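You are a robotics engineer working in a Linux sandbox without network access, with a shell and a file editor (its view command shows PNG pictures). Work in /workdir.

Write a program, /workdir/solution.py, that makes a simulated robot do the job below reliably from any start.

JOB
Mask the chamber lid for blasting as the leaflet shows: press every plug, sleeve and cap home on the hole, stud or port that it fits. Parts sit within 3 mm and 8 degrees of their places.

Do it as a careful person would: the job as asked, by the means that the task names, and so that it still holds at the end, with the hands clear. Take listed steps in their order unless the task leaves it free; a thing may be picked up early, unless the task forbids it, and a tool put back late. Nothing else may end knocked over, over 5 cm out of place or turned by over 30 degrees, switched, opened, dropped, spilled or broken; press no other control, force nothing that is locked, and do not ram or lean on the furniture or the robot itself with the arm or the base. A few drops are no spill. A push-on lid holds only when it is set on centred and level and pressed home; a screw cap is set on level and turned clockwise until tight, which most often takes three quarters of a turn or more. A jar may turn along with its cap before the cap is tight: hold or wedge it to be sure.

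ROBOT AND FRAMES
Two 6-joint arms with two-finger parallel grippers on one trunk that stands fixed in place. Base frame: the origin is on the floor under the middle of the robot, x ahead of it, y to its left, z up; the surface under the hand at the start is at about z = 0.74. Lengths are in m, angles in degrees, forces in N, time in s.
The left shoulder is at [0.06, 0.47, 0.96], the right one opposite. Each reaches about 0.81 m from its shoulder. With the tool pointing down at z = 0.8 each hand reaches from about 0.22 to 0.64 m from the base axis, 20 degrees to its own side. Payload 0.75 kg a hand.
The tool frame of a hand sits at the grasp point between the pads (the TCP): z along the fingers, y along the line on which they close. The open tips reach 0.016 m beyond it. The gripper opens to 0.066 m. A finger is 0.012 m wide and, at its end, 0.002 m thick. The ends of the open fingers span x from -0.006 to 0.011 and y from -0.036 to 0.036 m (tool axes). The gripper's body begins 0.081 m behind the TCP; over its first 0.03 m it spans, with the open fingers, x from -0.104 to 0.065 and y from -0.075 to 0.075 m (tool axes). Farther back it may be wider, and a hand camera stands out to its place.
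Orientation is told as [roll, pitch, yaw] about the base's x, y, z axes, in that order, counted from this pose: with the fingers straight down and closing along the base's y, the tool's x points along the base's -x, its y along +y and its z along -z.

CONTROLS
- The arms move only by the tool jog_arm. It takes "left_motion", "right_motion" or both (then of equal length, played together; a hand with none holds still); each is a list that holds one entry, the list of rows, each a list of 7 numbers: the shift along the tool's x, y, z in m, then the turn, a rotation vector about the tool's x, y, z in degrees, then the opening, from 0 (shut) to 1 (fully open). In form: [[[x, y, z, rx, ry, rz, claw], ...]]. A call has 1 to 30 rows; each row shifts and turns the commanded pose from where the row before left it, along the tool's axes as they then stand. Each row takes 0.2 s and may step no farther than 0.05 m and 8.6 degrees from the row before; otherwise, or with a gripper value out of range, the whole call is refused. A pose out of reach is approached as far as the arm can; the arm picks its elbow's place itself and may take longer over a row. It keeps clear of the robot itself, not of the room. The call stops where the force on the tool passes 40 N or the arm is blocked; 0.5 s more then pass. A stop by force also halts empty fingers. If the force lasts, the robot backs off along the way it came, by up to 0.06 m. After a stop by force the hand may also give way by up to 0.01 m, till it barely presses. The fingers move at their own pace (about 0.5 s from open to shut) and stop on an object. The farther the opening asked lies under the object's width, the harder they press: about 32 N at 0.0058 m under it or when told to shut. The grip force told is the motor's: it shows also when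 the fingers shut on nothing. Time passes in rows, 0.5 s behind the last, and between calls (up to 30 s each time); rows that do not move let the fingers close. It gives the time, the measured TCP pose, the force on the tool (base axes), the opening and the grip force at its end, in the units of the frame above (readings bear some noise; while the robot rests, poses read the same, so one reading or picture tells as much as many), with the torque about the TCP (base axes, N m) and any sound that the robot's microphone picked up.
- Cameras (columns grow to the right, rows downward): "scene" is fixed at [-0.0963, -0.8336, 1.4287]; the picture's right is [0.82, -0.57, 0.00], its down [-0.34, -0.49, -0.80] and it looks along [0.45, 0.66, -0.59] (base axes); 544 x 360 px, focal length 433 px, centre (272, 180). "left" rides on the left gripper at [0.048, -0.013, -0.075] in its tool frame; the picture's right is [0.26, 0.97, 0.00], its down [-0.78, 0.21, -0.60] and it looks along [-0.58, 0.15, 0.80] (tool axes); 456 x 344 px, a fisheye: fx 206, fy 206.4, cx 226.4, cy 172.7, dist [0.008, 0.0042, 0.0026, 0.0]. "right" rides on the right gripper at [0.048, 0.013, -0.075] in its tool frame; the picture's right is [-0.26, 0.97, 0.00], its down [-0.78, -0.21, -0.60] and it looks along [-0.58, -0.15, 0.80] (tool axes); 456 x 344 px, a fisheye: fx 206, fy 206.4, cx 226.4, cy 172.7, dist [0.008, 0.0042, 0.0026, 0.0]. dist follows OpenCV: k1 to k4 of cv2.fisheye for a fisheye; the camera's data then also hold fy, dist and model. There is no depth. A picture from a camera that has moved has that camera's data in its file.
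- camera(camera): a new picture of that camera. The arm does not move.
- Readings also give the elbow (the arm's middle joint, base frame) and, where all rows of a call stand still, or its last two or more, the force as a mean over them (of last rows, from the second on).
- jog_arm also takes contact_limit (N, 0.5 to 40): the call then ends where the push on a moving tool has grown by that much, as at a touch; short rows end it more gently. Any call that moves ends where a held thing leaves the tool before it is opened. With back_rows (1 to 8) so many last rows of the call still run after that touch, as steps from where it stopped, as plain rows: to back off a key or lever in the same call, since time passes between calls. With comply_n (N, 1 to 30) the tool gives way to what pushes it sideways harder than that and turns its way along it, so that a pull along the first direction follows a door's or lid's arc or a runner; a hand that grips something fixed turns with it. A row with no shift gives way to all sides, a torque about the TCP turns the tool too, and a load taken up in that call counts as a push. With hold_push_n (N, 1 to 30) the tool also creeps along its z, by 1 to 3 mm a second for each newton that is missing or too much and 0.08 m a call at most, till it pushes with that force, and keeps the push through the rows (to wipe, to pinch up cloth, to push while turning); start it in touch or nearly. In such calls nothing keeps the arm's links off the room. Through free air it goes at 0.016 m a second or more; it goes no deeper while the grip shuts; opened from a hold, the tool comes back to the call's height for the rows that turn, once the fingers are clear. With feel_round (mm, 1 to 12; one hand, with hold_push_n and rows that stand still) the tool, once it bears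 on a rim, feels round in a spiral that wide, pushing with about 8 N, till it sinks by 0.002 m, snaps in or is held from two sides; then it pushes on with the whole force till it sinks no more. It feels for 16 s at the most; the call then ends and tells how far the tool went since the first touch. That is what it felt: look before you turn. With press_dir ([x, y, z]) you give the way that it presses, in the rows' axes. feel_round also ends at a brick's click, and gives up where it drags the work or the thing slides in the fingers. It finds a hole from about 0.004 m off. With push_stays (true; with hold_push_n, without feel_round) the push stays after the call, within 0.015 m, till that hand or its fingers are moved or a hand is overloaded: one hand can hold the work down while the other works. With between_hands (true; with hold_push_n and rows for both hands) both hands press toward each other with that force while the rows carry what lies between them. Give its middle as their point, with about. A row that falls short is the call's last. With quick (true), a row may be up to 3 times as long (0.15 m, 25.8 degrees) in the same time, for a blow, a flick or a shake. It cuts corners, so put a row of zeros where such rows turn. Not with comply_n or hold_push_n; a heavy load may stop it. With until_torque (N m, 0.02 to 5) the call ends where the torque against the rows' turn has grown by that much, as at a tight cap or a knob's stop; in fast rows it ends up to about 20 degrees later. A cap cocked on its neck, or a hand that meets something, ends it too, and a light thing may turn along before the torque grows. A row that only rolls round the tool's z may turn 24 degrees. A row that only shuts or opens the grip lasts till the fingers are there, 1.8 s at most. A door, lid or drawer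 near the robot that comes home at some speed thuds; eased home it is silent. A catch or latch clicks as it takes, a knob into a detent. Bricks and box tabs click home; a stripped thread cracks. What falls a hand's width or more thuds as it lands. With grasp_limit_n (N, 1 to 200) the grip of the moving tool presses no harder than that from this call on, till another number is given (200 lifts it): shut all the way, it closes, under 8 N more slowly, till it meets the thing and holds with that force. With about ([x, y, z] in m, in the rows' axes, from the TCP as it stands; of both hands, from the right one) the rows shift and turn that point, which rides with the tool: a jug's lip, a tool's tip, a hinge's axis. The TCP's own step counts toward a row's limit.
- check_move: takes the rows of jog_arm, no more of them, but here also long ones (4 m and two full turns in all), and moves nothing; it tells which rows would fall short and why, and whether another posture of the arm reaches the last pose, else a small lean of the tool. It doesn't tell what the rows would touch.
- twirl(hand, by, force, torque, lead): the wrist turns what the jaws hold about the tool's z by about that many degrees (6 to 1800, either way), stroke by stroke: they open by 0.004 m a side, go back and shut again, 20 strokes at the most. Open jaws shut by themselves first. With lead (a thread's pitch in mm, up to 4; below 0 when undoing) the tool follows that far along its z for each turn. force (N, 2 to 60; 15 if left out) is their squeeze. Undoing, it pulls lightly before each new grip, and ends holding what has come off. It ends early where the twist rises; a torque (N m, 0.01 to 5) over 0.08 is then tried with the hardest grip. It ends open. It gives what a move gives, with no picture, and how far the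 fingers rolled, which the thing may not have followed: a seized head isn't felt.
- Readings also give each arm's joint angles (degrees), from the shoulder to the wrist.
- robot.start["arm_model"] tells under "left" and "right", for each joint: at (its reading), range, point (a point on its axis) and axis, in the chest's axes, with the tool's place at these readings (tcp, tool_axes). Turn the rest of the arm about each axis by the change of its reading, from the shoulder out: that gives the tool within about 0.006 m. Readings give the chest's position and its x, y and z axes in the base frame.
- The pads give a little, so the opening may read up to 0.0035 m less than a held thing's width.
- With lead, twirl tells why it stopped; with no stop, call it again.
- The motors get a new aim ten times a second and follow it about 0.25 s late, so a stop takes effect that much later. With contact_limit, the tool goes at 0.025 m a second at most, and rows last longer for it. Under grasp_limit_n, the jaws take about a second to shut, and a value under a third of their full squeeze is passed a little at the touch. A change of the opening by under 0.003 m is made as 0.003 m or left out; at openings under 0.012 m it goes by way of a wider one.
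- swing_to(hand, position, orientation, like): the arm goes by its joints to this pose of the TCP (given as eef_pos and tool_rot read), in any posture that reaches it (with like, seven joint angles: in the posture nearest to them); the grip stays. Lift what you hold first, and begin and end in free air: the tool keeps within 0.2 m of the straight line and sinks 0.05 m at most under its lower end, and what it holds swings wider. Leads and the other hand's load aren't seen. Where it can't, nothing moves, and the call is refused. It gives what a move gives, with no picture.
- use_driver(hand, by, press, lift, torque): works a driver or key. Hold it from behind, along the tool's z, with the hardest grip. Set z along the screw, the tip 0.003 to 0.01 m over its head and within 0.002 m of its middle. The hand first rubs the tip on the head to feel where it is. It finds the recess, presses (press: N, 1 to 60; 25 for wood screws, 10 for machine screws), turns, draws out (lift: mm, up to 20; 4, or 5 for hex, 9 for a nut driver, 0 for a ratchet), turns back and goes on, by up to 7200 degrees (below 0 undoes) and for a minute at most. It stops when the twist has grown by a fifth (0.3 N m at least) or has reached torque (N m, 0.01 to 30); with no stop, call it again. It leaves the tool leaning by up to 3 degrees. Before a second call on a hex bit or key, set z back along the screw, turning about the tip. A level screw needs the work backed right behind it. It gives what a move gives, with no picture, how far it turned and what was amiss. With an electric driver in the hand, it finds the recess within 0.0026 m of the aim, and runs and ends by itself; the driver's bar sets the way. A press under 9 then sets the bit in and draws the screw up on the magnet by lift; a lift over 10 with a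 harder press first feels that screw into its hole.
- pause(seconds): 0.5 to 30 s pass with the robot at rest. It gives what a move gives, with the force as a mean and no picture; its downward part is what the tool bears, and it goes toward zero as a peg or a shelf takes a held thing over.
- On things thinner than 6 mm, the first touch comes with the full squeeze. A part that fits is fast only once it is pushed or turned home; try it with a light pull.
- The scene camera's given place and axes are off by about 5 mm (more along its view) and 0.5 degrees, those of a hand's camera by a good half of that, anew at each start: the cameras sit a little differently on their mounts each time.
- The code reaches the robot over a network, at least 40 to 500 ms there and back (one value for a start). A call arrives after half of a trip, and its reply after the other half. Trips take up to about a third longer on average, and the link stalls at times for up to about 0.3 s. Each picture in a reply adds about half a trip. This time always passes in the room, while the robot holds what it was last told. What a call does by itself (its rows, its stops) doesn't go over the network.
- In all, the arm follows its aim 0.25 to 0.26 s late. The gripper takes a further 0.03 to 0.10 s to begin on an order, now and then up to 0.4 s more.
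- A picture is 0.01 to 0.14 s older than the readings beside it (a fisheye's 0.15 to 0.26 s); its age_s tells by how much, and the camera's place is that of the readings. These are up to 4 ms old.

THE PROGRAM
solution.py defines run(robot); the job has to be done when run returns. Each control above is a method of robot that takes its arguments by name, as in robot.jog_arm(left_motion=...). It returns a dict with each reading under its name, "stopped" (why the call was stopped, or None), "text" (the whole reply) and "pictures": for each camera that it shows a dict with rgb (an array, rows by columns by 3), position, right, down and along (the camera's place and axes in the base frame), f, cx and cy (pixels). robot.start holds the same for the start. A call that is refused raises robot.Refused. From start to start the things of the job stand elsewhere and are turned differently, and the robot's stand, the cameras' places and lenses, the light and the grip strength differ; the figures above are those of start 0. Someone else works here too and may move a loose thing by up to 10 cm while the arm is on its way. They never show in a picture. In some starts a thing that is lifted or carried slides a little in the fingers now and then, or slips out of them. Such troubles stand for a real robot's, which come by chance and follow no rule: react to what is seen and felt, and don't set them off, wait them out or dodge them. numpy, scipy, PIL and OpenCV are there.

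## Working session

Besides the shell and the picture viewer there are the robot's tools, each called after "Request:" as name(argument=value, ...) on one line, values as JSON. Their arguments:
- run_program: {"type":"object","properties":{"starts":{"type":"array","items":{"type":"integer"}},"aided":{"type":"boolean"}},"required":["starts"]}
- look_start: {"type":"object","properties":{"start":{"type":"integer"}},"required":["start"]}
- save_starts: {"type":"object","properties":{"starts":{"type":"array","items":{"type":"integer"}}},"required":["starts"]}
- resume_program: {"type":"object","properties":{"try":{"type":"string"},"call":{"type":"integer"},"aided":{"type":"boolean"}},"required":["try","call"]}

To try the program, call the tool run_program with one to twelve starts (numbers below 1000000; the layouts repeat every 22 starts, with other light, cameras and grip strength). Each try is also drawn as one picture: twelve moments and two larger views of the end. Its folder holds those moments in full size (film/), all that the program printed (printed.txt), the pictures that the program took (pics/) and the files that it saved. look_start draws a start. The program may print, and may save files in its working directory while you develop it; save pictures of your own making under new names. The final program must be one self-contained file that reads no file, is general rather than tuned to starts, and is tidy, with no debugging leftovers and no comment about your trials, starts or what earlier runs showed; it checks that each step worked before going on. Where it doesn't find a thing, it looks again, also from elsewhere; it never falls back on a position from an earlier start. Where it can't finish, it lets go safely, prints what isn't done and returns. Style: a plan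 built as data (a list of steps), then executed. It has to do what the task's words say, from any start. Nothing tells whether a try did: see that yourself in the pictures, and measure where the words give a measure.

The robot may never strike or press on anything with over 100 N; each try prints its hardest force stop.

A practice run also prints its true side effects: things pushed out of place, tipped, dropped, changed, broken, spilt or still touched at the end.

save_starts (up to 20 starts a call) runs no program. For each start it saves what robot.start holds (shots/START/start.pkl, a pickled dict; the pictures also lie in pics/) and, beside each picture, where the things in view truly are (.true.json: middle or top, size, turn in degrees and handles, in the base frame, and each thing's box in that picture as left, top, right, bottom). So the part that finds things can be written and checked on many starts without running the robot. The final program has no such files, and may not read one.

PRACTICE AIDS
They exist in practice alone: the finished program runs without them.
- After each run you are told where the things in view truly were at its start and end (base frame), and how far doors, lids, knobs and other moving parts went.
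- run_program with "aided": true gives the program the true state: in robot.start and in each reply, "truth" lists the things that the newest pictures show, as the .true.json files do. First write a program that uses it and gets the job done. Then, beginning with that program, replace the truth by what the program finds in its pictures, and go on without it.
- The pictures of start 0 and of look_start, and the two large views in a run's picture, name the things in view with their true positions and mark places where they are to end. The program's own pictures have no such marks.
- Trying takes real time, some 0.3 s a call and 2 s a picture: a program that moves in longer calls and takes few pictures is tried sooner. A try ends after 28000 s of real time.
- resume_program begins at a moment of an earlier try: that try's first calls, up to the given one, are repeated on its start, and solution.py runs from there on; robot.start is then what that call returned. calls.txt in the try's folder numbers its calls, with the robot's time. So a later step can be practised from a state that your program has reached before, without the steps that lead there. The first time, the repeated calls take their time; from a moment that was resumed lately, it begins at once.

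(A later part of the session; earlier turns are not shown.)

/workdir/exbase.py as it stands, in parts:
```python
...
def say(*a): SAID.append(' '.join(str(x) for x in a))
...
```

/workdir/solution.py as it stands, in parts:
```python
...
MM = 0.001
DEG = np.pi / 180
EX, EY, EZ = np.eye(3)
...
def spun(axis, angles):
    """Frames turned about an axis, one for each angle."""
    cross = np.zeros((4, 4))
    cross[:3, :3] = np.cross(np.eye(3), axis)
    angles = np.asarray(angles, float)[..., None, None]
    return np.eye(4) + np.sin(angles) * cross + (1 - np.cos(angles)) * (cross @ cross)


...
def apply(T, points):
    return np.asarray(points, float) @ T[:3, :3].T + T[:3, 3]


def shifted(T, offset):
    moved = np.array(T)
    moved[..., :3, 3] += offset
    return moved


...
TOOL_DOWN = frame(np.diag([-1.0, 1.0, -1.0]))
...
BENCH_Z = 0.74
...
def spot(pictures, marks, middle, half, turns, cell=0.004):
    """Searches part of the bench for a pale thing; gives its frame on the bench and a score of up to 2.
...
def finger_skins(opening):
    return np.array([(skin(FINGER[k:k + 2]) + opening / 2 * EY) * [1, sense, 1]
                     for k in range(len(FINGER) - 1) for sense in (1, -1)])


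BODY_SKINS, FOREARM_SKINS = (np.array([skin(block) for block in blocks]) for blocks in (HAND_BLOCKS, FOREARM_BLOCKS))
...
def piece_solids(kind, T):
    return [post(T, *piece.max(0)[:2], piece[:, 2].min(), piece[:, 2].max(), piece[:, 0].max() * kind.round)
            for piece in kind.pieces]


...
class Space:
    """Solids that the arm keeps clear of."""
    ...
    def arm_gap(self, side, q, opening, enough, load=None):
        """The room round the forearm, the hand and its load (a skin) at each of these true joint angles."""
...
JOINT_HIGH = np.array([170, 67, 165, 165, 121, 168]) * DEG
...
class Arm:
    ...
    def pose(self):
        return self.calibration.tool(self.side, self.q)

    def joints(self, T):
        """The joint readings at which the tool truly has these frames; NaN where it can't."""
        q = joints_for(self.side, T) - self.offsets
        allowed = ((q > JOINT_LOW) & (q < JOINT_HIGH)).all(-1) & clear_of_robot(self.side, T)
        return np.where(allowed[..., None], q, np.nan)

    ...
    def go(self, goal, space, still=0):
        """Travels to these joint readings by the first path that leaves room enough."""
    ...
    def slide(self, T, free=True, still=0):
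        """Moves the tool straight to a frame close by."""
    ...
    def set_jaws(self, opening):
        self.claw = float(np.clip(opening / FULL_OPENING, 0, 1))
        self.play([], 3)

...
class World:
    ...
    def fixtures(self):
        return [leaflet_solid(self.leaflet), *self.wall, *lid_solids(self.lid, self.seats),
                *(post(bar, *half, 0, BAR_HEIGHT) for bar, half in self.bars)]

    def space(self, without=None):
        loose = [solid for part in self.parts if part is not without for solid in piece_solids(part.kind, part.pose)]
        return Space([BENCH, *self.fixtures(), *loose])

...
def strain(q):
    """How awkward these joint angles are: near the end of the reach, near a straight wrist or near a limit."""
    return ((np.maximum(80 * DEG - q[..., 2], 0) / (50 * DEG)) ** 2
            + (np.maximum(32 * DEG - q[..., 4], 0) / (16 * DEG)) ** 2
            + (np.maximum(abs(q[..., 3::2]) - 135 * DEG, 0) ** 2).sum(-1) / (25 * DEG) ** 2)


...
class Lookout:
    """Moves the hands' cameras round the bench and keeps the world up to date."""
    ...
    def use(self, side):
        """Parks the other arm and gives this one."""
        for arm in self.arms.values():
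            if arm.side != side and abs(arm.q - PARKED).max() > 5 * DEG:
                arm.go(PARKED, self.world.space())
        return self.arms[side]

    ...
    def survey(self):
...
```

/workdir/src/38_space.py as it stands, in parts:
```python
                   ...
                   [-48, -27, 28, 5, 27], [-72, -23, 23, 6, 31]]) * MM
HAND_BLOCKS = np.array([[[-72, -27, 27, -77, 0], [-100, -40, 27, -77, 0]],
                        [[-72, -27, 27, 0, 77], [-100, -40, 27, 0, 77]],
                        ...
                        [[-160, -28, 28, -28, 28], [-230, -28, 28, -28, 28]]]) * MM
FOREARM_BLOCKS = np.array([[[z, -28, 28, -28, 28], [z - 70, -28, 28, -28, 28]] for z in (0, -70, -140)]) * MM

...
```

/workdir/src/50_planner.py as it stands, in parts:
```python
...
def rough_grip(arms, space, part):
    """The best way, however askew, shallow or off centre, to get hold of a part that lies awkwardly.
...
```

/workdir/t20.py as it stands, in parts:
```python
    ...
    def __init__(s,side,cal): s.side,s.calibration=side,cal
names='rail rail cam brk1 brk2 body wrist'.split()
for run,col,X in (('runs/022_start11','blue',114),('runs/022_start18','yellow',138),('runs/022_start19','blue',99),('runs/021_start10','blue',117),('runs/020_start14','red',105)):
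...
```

```bash
cd /workdir
cat > ex9.py <<'EOF'

def main(rb):
    J=Lookout(rb); rb.arms=J.arms; J.survey(); w=J.world
    sol=Space(w.fixtures()+[x for o in w.parts for x in piece_solids(o.kind,o.pose)]); sp=w.space()
    skins=np.vstack([finger_skins(0),BODY_SKINS]); names=['f']*8+'rail rail cam brk1 brk2 body wrist'.split()
    h='left'; a=J.use(h); a.set_jaws(0); last=None
    for d,ln in [(0,35),(0,60),(0,72),(180,35),(180,56),(180,68),(90,58),(90,72),(90,35),(270,65),(45,65),(315,65),(135,62)]:
        # tool direction d (0=+x) is on the underside
        gx,gy,az=[v.ravel() for v in np.meshgrid(np.arange(.35,.62,.02),np.arange(.2,.55,.02),np.arange(-180,180,15)*DEG)]
        R=spun(EZ,az)@spun(EY,-ln*DEG)@TOOL_DOWN@spun(EZ,-d*DEG)
        low=apply(R[0],skins)[...,2].min(); T=shifted(R,np.c_[gx,gy,0*gx+BENCH_Z-low]); q=a.joints(T); ok=np.isfinite(q[:,0])&np.isfinite(a.joints(shifted(T,.03*EZ))[:,0])
        T,q=T[ok],q[ok]; c=strain(q)+(abs(q[:,3])/2)**2+(0 if last is None else 8*np.linalg.norm(T[:,:3,3]-last,axis=1)); c[sol.arm_gap(h,q+a.offsets,0,.016)<.012]=99
        if not len(c) or c.min()>50: say(d,ln,'none'); continue
        T=T[c.argmin()]; last=T[:3,3]
        if not a.go(a.joints(shifted(T,.025*EZ)),sp): say('nogo'); continue
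        out=[]
        for dz in (4,-4,-10,-16,-22):
            a.slide(shifted(T,dz*MM*EZ),dz>0,still=1); Z=apply(a.pose,skins)[...,2].min(1)-BENCH_Z
            out.append('%.1f(%d)'%(Z.min()/MM,a.reply[h+'_ft_force'][2]))
            if Z.min()/MM-dz>8: break
        say(d,ln,'down in tool',(-a.pose[2,:3]).round(2),names[Z.argmin()],out,'finger %.1f'%(Z[:8].min()/MM),last.round(2))
        a.slide(shifted(T,.04*EZ))
EOF
cat src/*.py exbase.py ex9.py > solution.py
```

```text
(no output)
```

Request:
run_program(starts=[10])

```text
start 10: the program ran to its end; ended at 410 s after 147 calls; force stops 0; side effects: none; picture: runs/023_start10/film.png
truly, at the start (base frame, m): small masking plug middle [0.509, 0.167, 0.747], turned 113.0 degrees; small masking plug middle [0.291, 0.024, 0.747], turned -178.0 degrees; small masking plug middle [0.359, 0.038, 0.747], turned -85.0 degrees; small masking plug middle [0.578, 0.123, 0.747], turned 114.0 degrees; large masking plug middle [0.389, -0.038, 0.749], turned -127.0 degrees; large masking plug middle [0.613, 0.004, 0.749], turned 116.0 degrees; large masking plug middle [0.354, -0.105, 0.749], turned -133.0 degrees; stud sleeve middle [0.535, 0.266, 0.747], turned -128.0 degrees; stud sleeve middle [0.445, 0.114, 0.747], turned 160.0 degrees; slot plug middle [0.461, -0.231, 0.749], turned 172.0 degrees; wide port cap middle [0.63, 0.235, 0.747], turned -117.0 degrees; wide port cap middle [0.324, -0.025, 0.747], turned -1.0 degrees; narrow port cap middle [0.328, 0.096, 0.747], turned 78.0 degrees; narrow port cap middle [0.366, -0.42, 0.747], turned 7.0 degrees
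truly, at the end (base frame, m): small masking plug middle [0.509, 0.167, 0.747], turned 113.0 degrees; small masking plug middle [0.291, 0.024, 0.747], turned -178.0 degrees; small masking plug middle [0.359, 0.038, 0.747], turned -85.0 degrees; small masking plug middle [0.578, 0.123, 0.747], turned 114.0 degrees; large masking plug middle [0.389, -0.038, 0.749], turned -127.0 degrees; large masking plug middle [0.613, 0.004, 0.749], turned 116.0 degrees; large masking plug middle [0.354, -0.105, 0.749], turned -133.0 degrees; stud sleeve middle [0.535, 0.266, 0.747], turned -128.0 degrees; stud sleeve middle [0.445, 0.114, 0.747], turned 160.0 degrees; slot plug middle [0.461, -0.231, 0.749], turned 172.0 degrees; wide port cap middle [0.63, 0.235, 0.747], turned -117.0 degrees; wide port cap middle [0.324, -0.025, 0.747], turned -1.0 degrees; narrow port cap middle [0.328, 0.096, 0.747], turned 78.0 degrees; narrow port cap middle [0.366, -0.42, 0.747], turned 7.0 degrees; pole rod middle [0.525, 0.739, 0.782], turned -90.0 degrees; pole rod middle [0.525, 0.791, 0.782], turned -90.0 degrees
```

```bash
cd /workdir && cat runs/023_start10/say.txt
```

```text
0 35 down in tool [0.58 0.01 0.82] f ['4.0(1)', '0.1(6)', '-0.2(14)'] finger -0.2 [0.51 0.42 0.76]
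0 60 down in tool [ 0.87 -0.01  0.49] cam ['3.4(1)', '-3.3(2)', '-4.6(10)', '-5.3(22)'] finger -0.2 [0.51 0.42 0.76]
0 72 down in tool [ 0.96 -0.01  0.29] cam ['4.9(2)', '-2.6(6)', '-2.7(15)', '-2.7(27)'] finger 23.7 [0.51 0.42 0.78]
180 35 down in tool [-0.58  0.    0.81] f ['4.2(1)', '0.4(8)', '0.2(17)'] finger 0.2 [0.51 0.42 0.75]
180 56 down in tool [-0.83 -0.    0.56] brk1 ['3.1(0)', '-4.1(3)', '-4.3(12)', '-4.5(21)'] finger 21.2 [0.51 0.42 0.78]
180 68 down in tool [-0.93 -0.    0.38] brk1 ['4.0(1)', '-3.0(4)', '-3.3(13)', '-3.3(21)'] finger 52.8 [0.51 0.42 0.8 ]
90 58 down in tool [0.01 0.85 0.52] rail ['3.5(2)', '-2.8(4)', '-3.0(16)', '-3.4(23)'] finger 15.3 [0.51 0.42 0.77]
90 72 down in tool [0.01 0.95 0.3 ] rail ['3.5(3)', '-2.8(3)', '-2.7(12)', '-3.2(20)'] finger 37.4 [0.51 0.42 0.79]
90 35 down in tool [-0.01  0.58  0.82] f ['4.4(1)', '-0.6(5)', '-0.9(13)'] finger -0.9 [0.51 0.42 0.75]
270 65 down in tool [-0.01 -0.91  0.41] rail ['4.9(2)', '-3.3(3)', '-3.3(14)', '-3.6(23)'] finger 29.0 [0.51 0.42 0.78]
45 65 down in tool [0.65 0.64 0.41] rail ['4.8(1)', '-4.0(1)', '-10.7(2)', '-11.5(8)', '-11.6(17)'] finger 9.7 [0.51 0.42 0.78]
315 65 down in tool [ 0.65 -0.64  0.41] rail ['4.2(2)', '-2.8(1)', '-10.6(2)', '-10.8(10)', '-10.9(22)'] finger 10.8 [0.51 0.42 0.78]
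135 62 down in tool [-0.62  0.63  0.47] brk1 ['3.1(1)', '-3.8(1)', '-7.2(6)', '-7.4(13)'] finger 18.2 [0.51 0.42 0.78]
```

```bash
cd /workdir
python - <<'EOF'
s=open('src/38_space.py').read()
a=s.index('HAND_BLOCKS = '); b=s.index('FOREARM_BLOCKS')
s=s[:a]+'''HAND_BLOCKS = np.array([[[-74, -26, 14, -75, -40], [-100, -40, 25, -75, -40]],
                        [[-74, -26, 14, 40, 75], [-100, -40, 25, 40, 75]],
                        [[-74, -27, 27, -40, 40], [-100, -40, 27, -40, 40]],
                        [[-70, 38, 56, -24, 24], [-85, 27, 64, -24, 24]],
                        [[-102, -106, -96, -24, 24], [-120, -112, -55, -24, 24]],
                        [[-120, -112, -40, -24, 24], [-136, -85, -40, -24, 24]],
                        [[-100, -40, 22, -26, 26], [-160, -40, 22, -26, 26]],
                        [[-160, -28, 28, -28, 28], [-230, -28, 28, -28, 28]]]) * MM
'''+s[b:]
open('src/38_space.py','w').write(s)
EOF
sed -i "s/names='rail rail cam/names='railend railend rail cam/" t20.py; time python t20.py;  python t19.py runs/020_start14 runs/021_start{10,8} runs/022_start{11,18,19} | grep -v orange
```

```text
runs/022_start11 blue [0.614 0.015 0.748] [0.61, 0.018, 0.749] lid [0.5   0.059 0.775] leaflet [ 109. -290.  -35.] off [-1.6  0.3 -0.2  3.9 -2.1  1.1] [ 0.4  0.3 -0.2 -1.5 -1.2  1.2]
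   pinch left gap -7 aside 22 lean 37 slope 12 [('railend', [38.0, 36.0, 8.0], -3), ('rail', [38.0, 36.0, 8.0], 1)]
   pinch right gap -8 aside 0 lean 49 slope -12 [('body', [6.0, -100.0, 16.0], -4), ('railend', [6.0, -100.0, 16.0], -3)]
   top left gap 1 aside -34 lean 49 slope -42 [('rail', [38.0, 36.0, 8.0], 5), ('cam', [38.0, 36.0, 8.0], 6)]
   top right gap -3 aside -34 lean 64 slope -42 [('brk1', [0.0, 0.0, -18.0], 1), ('brk1', [0.0, 0.0, -31.0], 2)]
runs/022_start18 yellow [ 0.639 -0.042  0.749] [0.634, -0.035, 0.747] lid [ 0.501 -0.046  0.776] leaflet [ 124. -284.  -36.] off [-0.1  0.2 -0.3 -1.6 -2.7  1. ] [-0.7  0.2 -0.4 -0.   0.3 -0.1]
   pinch right gap -5 aside 0 lean 39 slope -6 [('railend', [272.0, -281.0, 62.0], -1), ('rail', [38.0, -36.0, 8.0], 0)]
   top right gap 7 aside -34 lean 43 slope -36 [('rail', [38.0, -36.0, 8.0], 12), ('railend', [38.0, -36.0, 8.0], 12)]
runs/022_start19 blue [0.596 0.019 0.748] [0.593, 0.023, 0.749] lid [0.497 0.007 0.776] leaflet [  95. -289.  -36.] off [ 2.4 -0.1 -0.8 -6.7  1.6 -2.2] [ 0.2 -0.   0.2 -1.1 -0.6  4.2]
   pinch left gap -4 aside 0 lean 29 slope 12 [('rail', [38.0, 36.0, 8.0], 6), ('railend', [6.0, 100.0, 16.0], 12)]
   pinch right gap -12 aside 11 lean 39 slope -6 [('rail', [38.0, -36.0, 8.0], -8), ('brk1', [0.0, 0.0, -18.0], -8)]
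   top left gap 3 aside -34 lean 53 slope -42 [('cam', [6.0, 100.0, 16.0], 10), ('cam', [38.0, 36.0, 8.0], 12)]
   top right gap -6 aside 0 lean 39 slope -18 [('rail', [38.0, -36.0, 8.0], -2), ('brk1', [0.0, 0.0, -18.0], 0)]
runs/021_start10 blue [ 0.617 -0.001  0.748] [0.613, 0.004, 0.749] lid [ 0.499 -0.042  0.777] leaflet [ 119. -282.  -37.] off [-1.3  0.4 -0.6  2.8 -1.7 -1.1] [ 0.5  0.2 -0.4 -1.9 -0.6  2.3]
   pinch left gap -5 aside -11 lean 43 slope 12 [('railend', [38.0, 36.0, 8.0], 4), ('brk1', [6.0, 100.0, 16.0], 5)]
   pinch right gap -11 aside 22 lean 37 slope -12 [('brk1', [0.0, 0.0, -18.0], -6), ('rail', [38.0, -36.0, 8.0], -6)]
   top left gap 3 aside -34 lean 44 slope 24 [('railend', [6.0, 100.0, 16.0], 12), ('brk1', [0.0, 0.0, -18.0], 14)]
   top right gap -1 aside 34 lean 51 slope 42 [('railend', [38.0, -36.0, 8.0], 3), ('rail', [38.0, -36.0, 8.0], 3)]
runs/020_start14 red [0.553 0.022 0.747] [0.55, 0.025, 0.747] lid [0.448 0.008 0.776] leaflet [ 121. -258.  -36.] off [ 0.2 -0.   0.  -1.3 -1.3  0.4] [-0.7  0.  -0.1  1.2  0.1  4.4]
   pinch left gap 7 aside -11 lean 19 slope 12 [('brk1', [6.0, 100.0, 16.0], 11), ('rail', [38.0, 36.0, 8.0], 20)]
   pinch right gap -8 aside 11 lean 26 slope -12 [('rail', [38.0, -36.0, 8.0], 5), ('railend', [38.0, -36.0, 8.0], 10)]
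   top left gap 18 aside -34 lean 44 slope -42 [('cam', [38.0, 36.0, 8.0], 22), ('cam', [6.0, 100.0, 16.0], 34)]
   top right gap 6 aside -34 lean 36 slope -29 [('rail', [38.0, -36.0, 8.0], 11), ('railend', [38.0, -36.0, 8.0], 12)]
14 red at [105.  14.] r [0.67, 0.7] yaw 96 c0 inf: 5.7 1.9s left lean 21 slope -6 ax 5 open 57 padz 11.8 gap -0.1 q [-43.  67.  37.   2.  56. -19.]
10 blue at [117.  42.] r [0.73, 0.73] yaw 117 c0 inf: 9.1 2.7s left lean 44 slope 24 ax 27 open 28 padz 11.8 gap -0.6 q [ -33.   70.   41.  -39.   35. -163.]
8 green at [96. 91.] r [0.68, 0.74] yaw -56 c0 inf: 4.6 5.6s left lean 29 slope -18 ax 23 open 25 padz 8.4 gap -0.7 q [-32.  70.  34. -23.  52.   4.]
11 green at [113. 116.] r [0.63, 0.85] yaw -112 c0 inf: 1.5 2.1s left lean 10 slope -6 ax 12 open 25 padz 7.0 gap 1.8 q [ -24.   69.   32.  -11.   73. -105.]
11 blue at [114. -44.] r [0.72, 0.74] yaw 125 c0 inf: inf 3.6s
11 white at [179.  28.] r [0.73, 0.83] yaw -98 c0 inf: 4.9 1.5s left lean 45 slope 0 ax 68 open 58 padz 8.7 gap 1.7 q [-29.  69.  43.  -2.  25.  -4.]
18 yellow at [138.   5.] r [0.77, 0.72] yaw 108 c0 inf: inf 1.5s
18 green at [140. 231.] r [0.65, 0.88] yaw -34 c0 inf: 0.9 1.4s left lean 18 slope 0 ax 0 open 25 padz 5.8 gap 1.4 q [-25.  69.  33.  -2.  63.  10.]
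18 green at [116. 151.] r [0.67, 0.8] yaw 32 c0 inf: 2.0 1.4s left lean 24 slope 0 ax 84 open 39 padz 6.3 gap 1.5 q [-30.  68.  36. -11.  57.  29.]
19 blue at [99. 11.] r [0.7, 0.73] yaw -163 c0 inf: inf 4.8s
real	0m54.846s
user	0m42.978s
sys	0m11.627s
```

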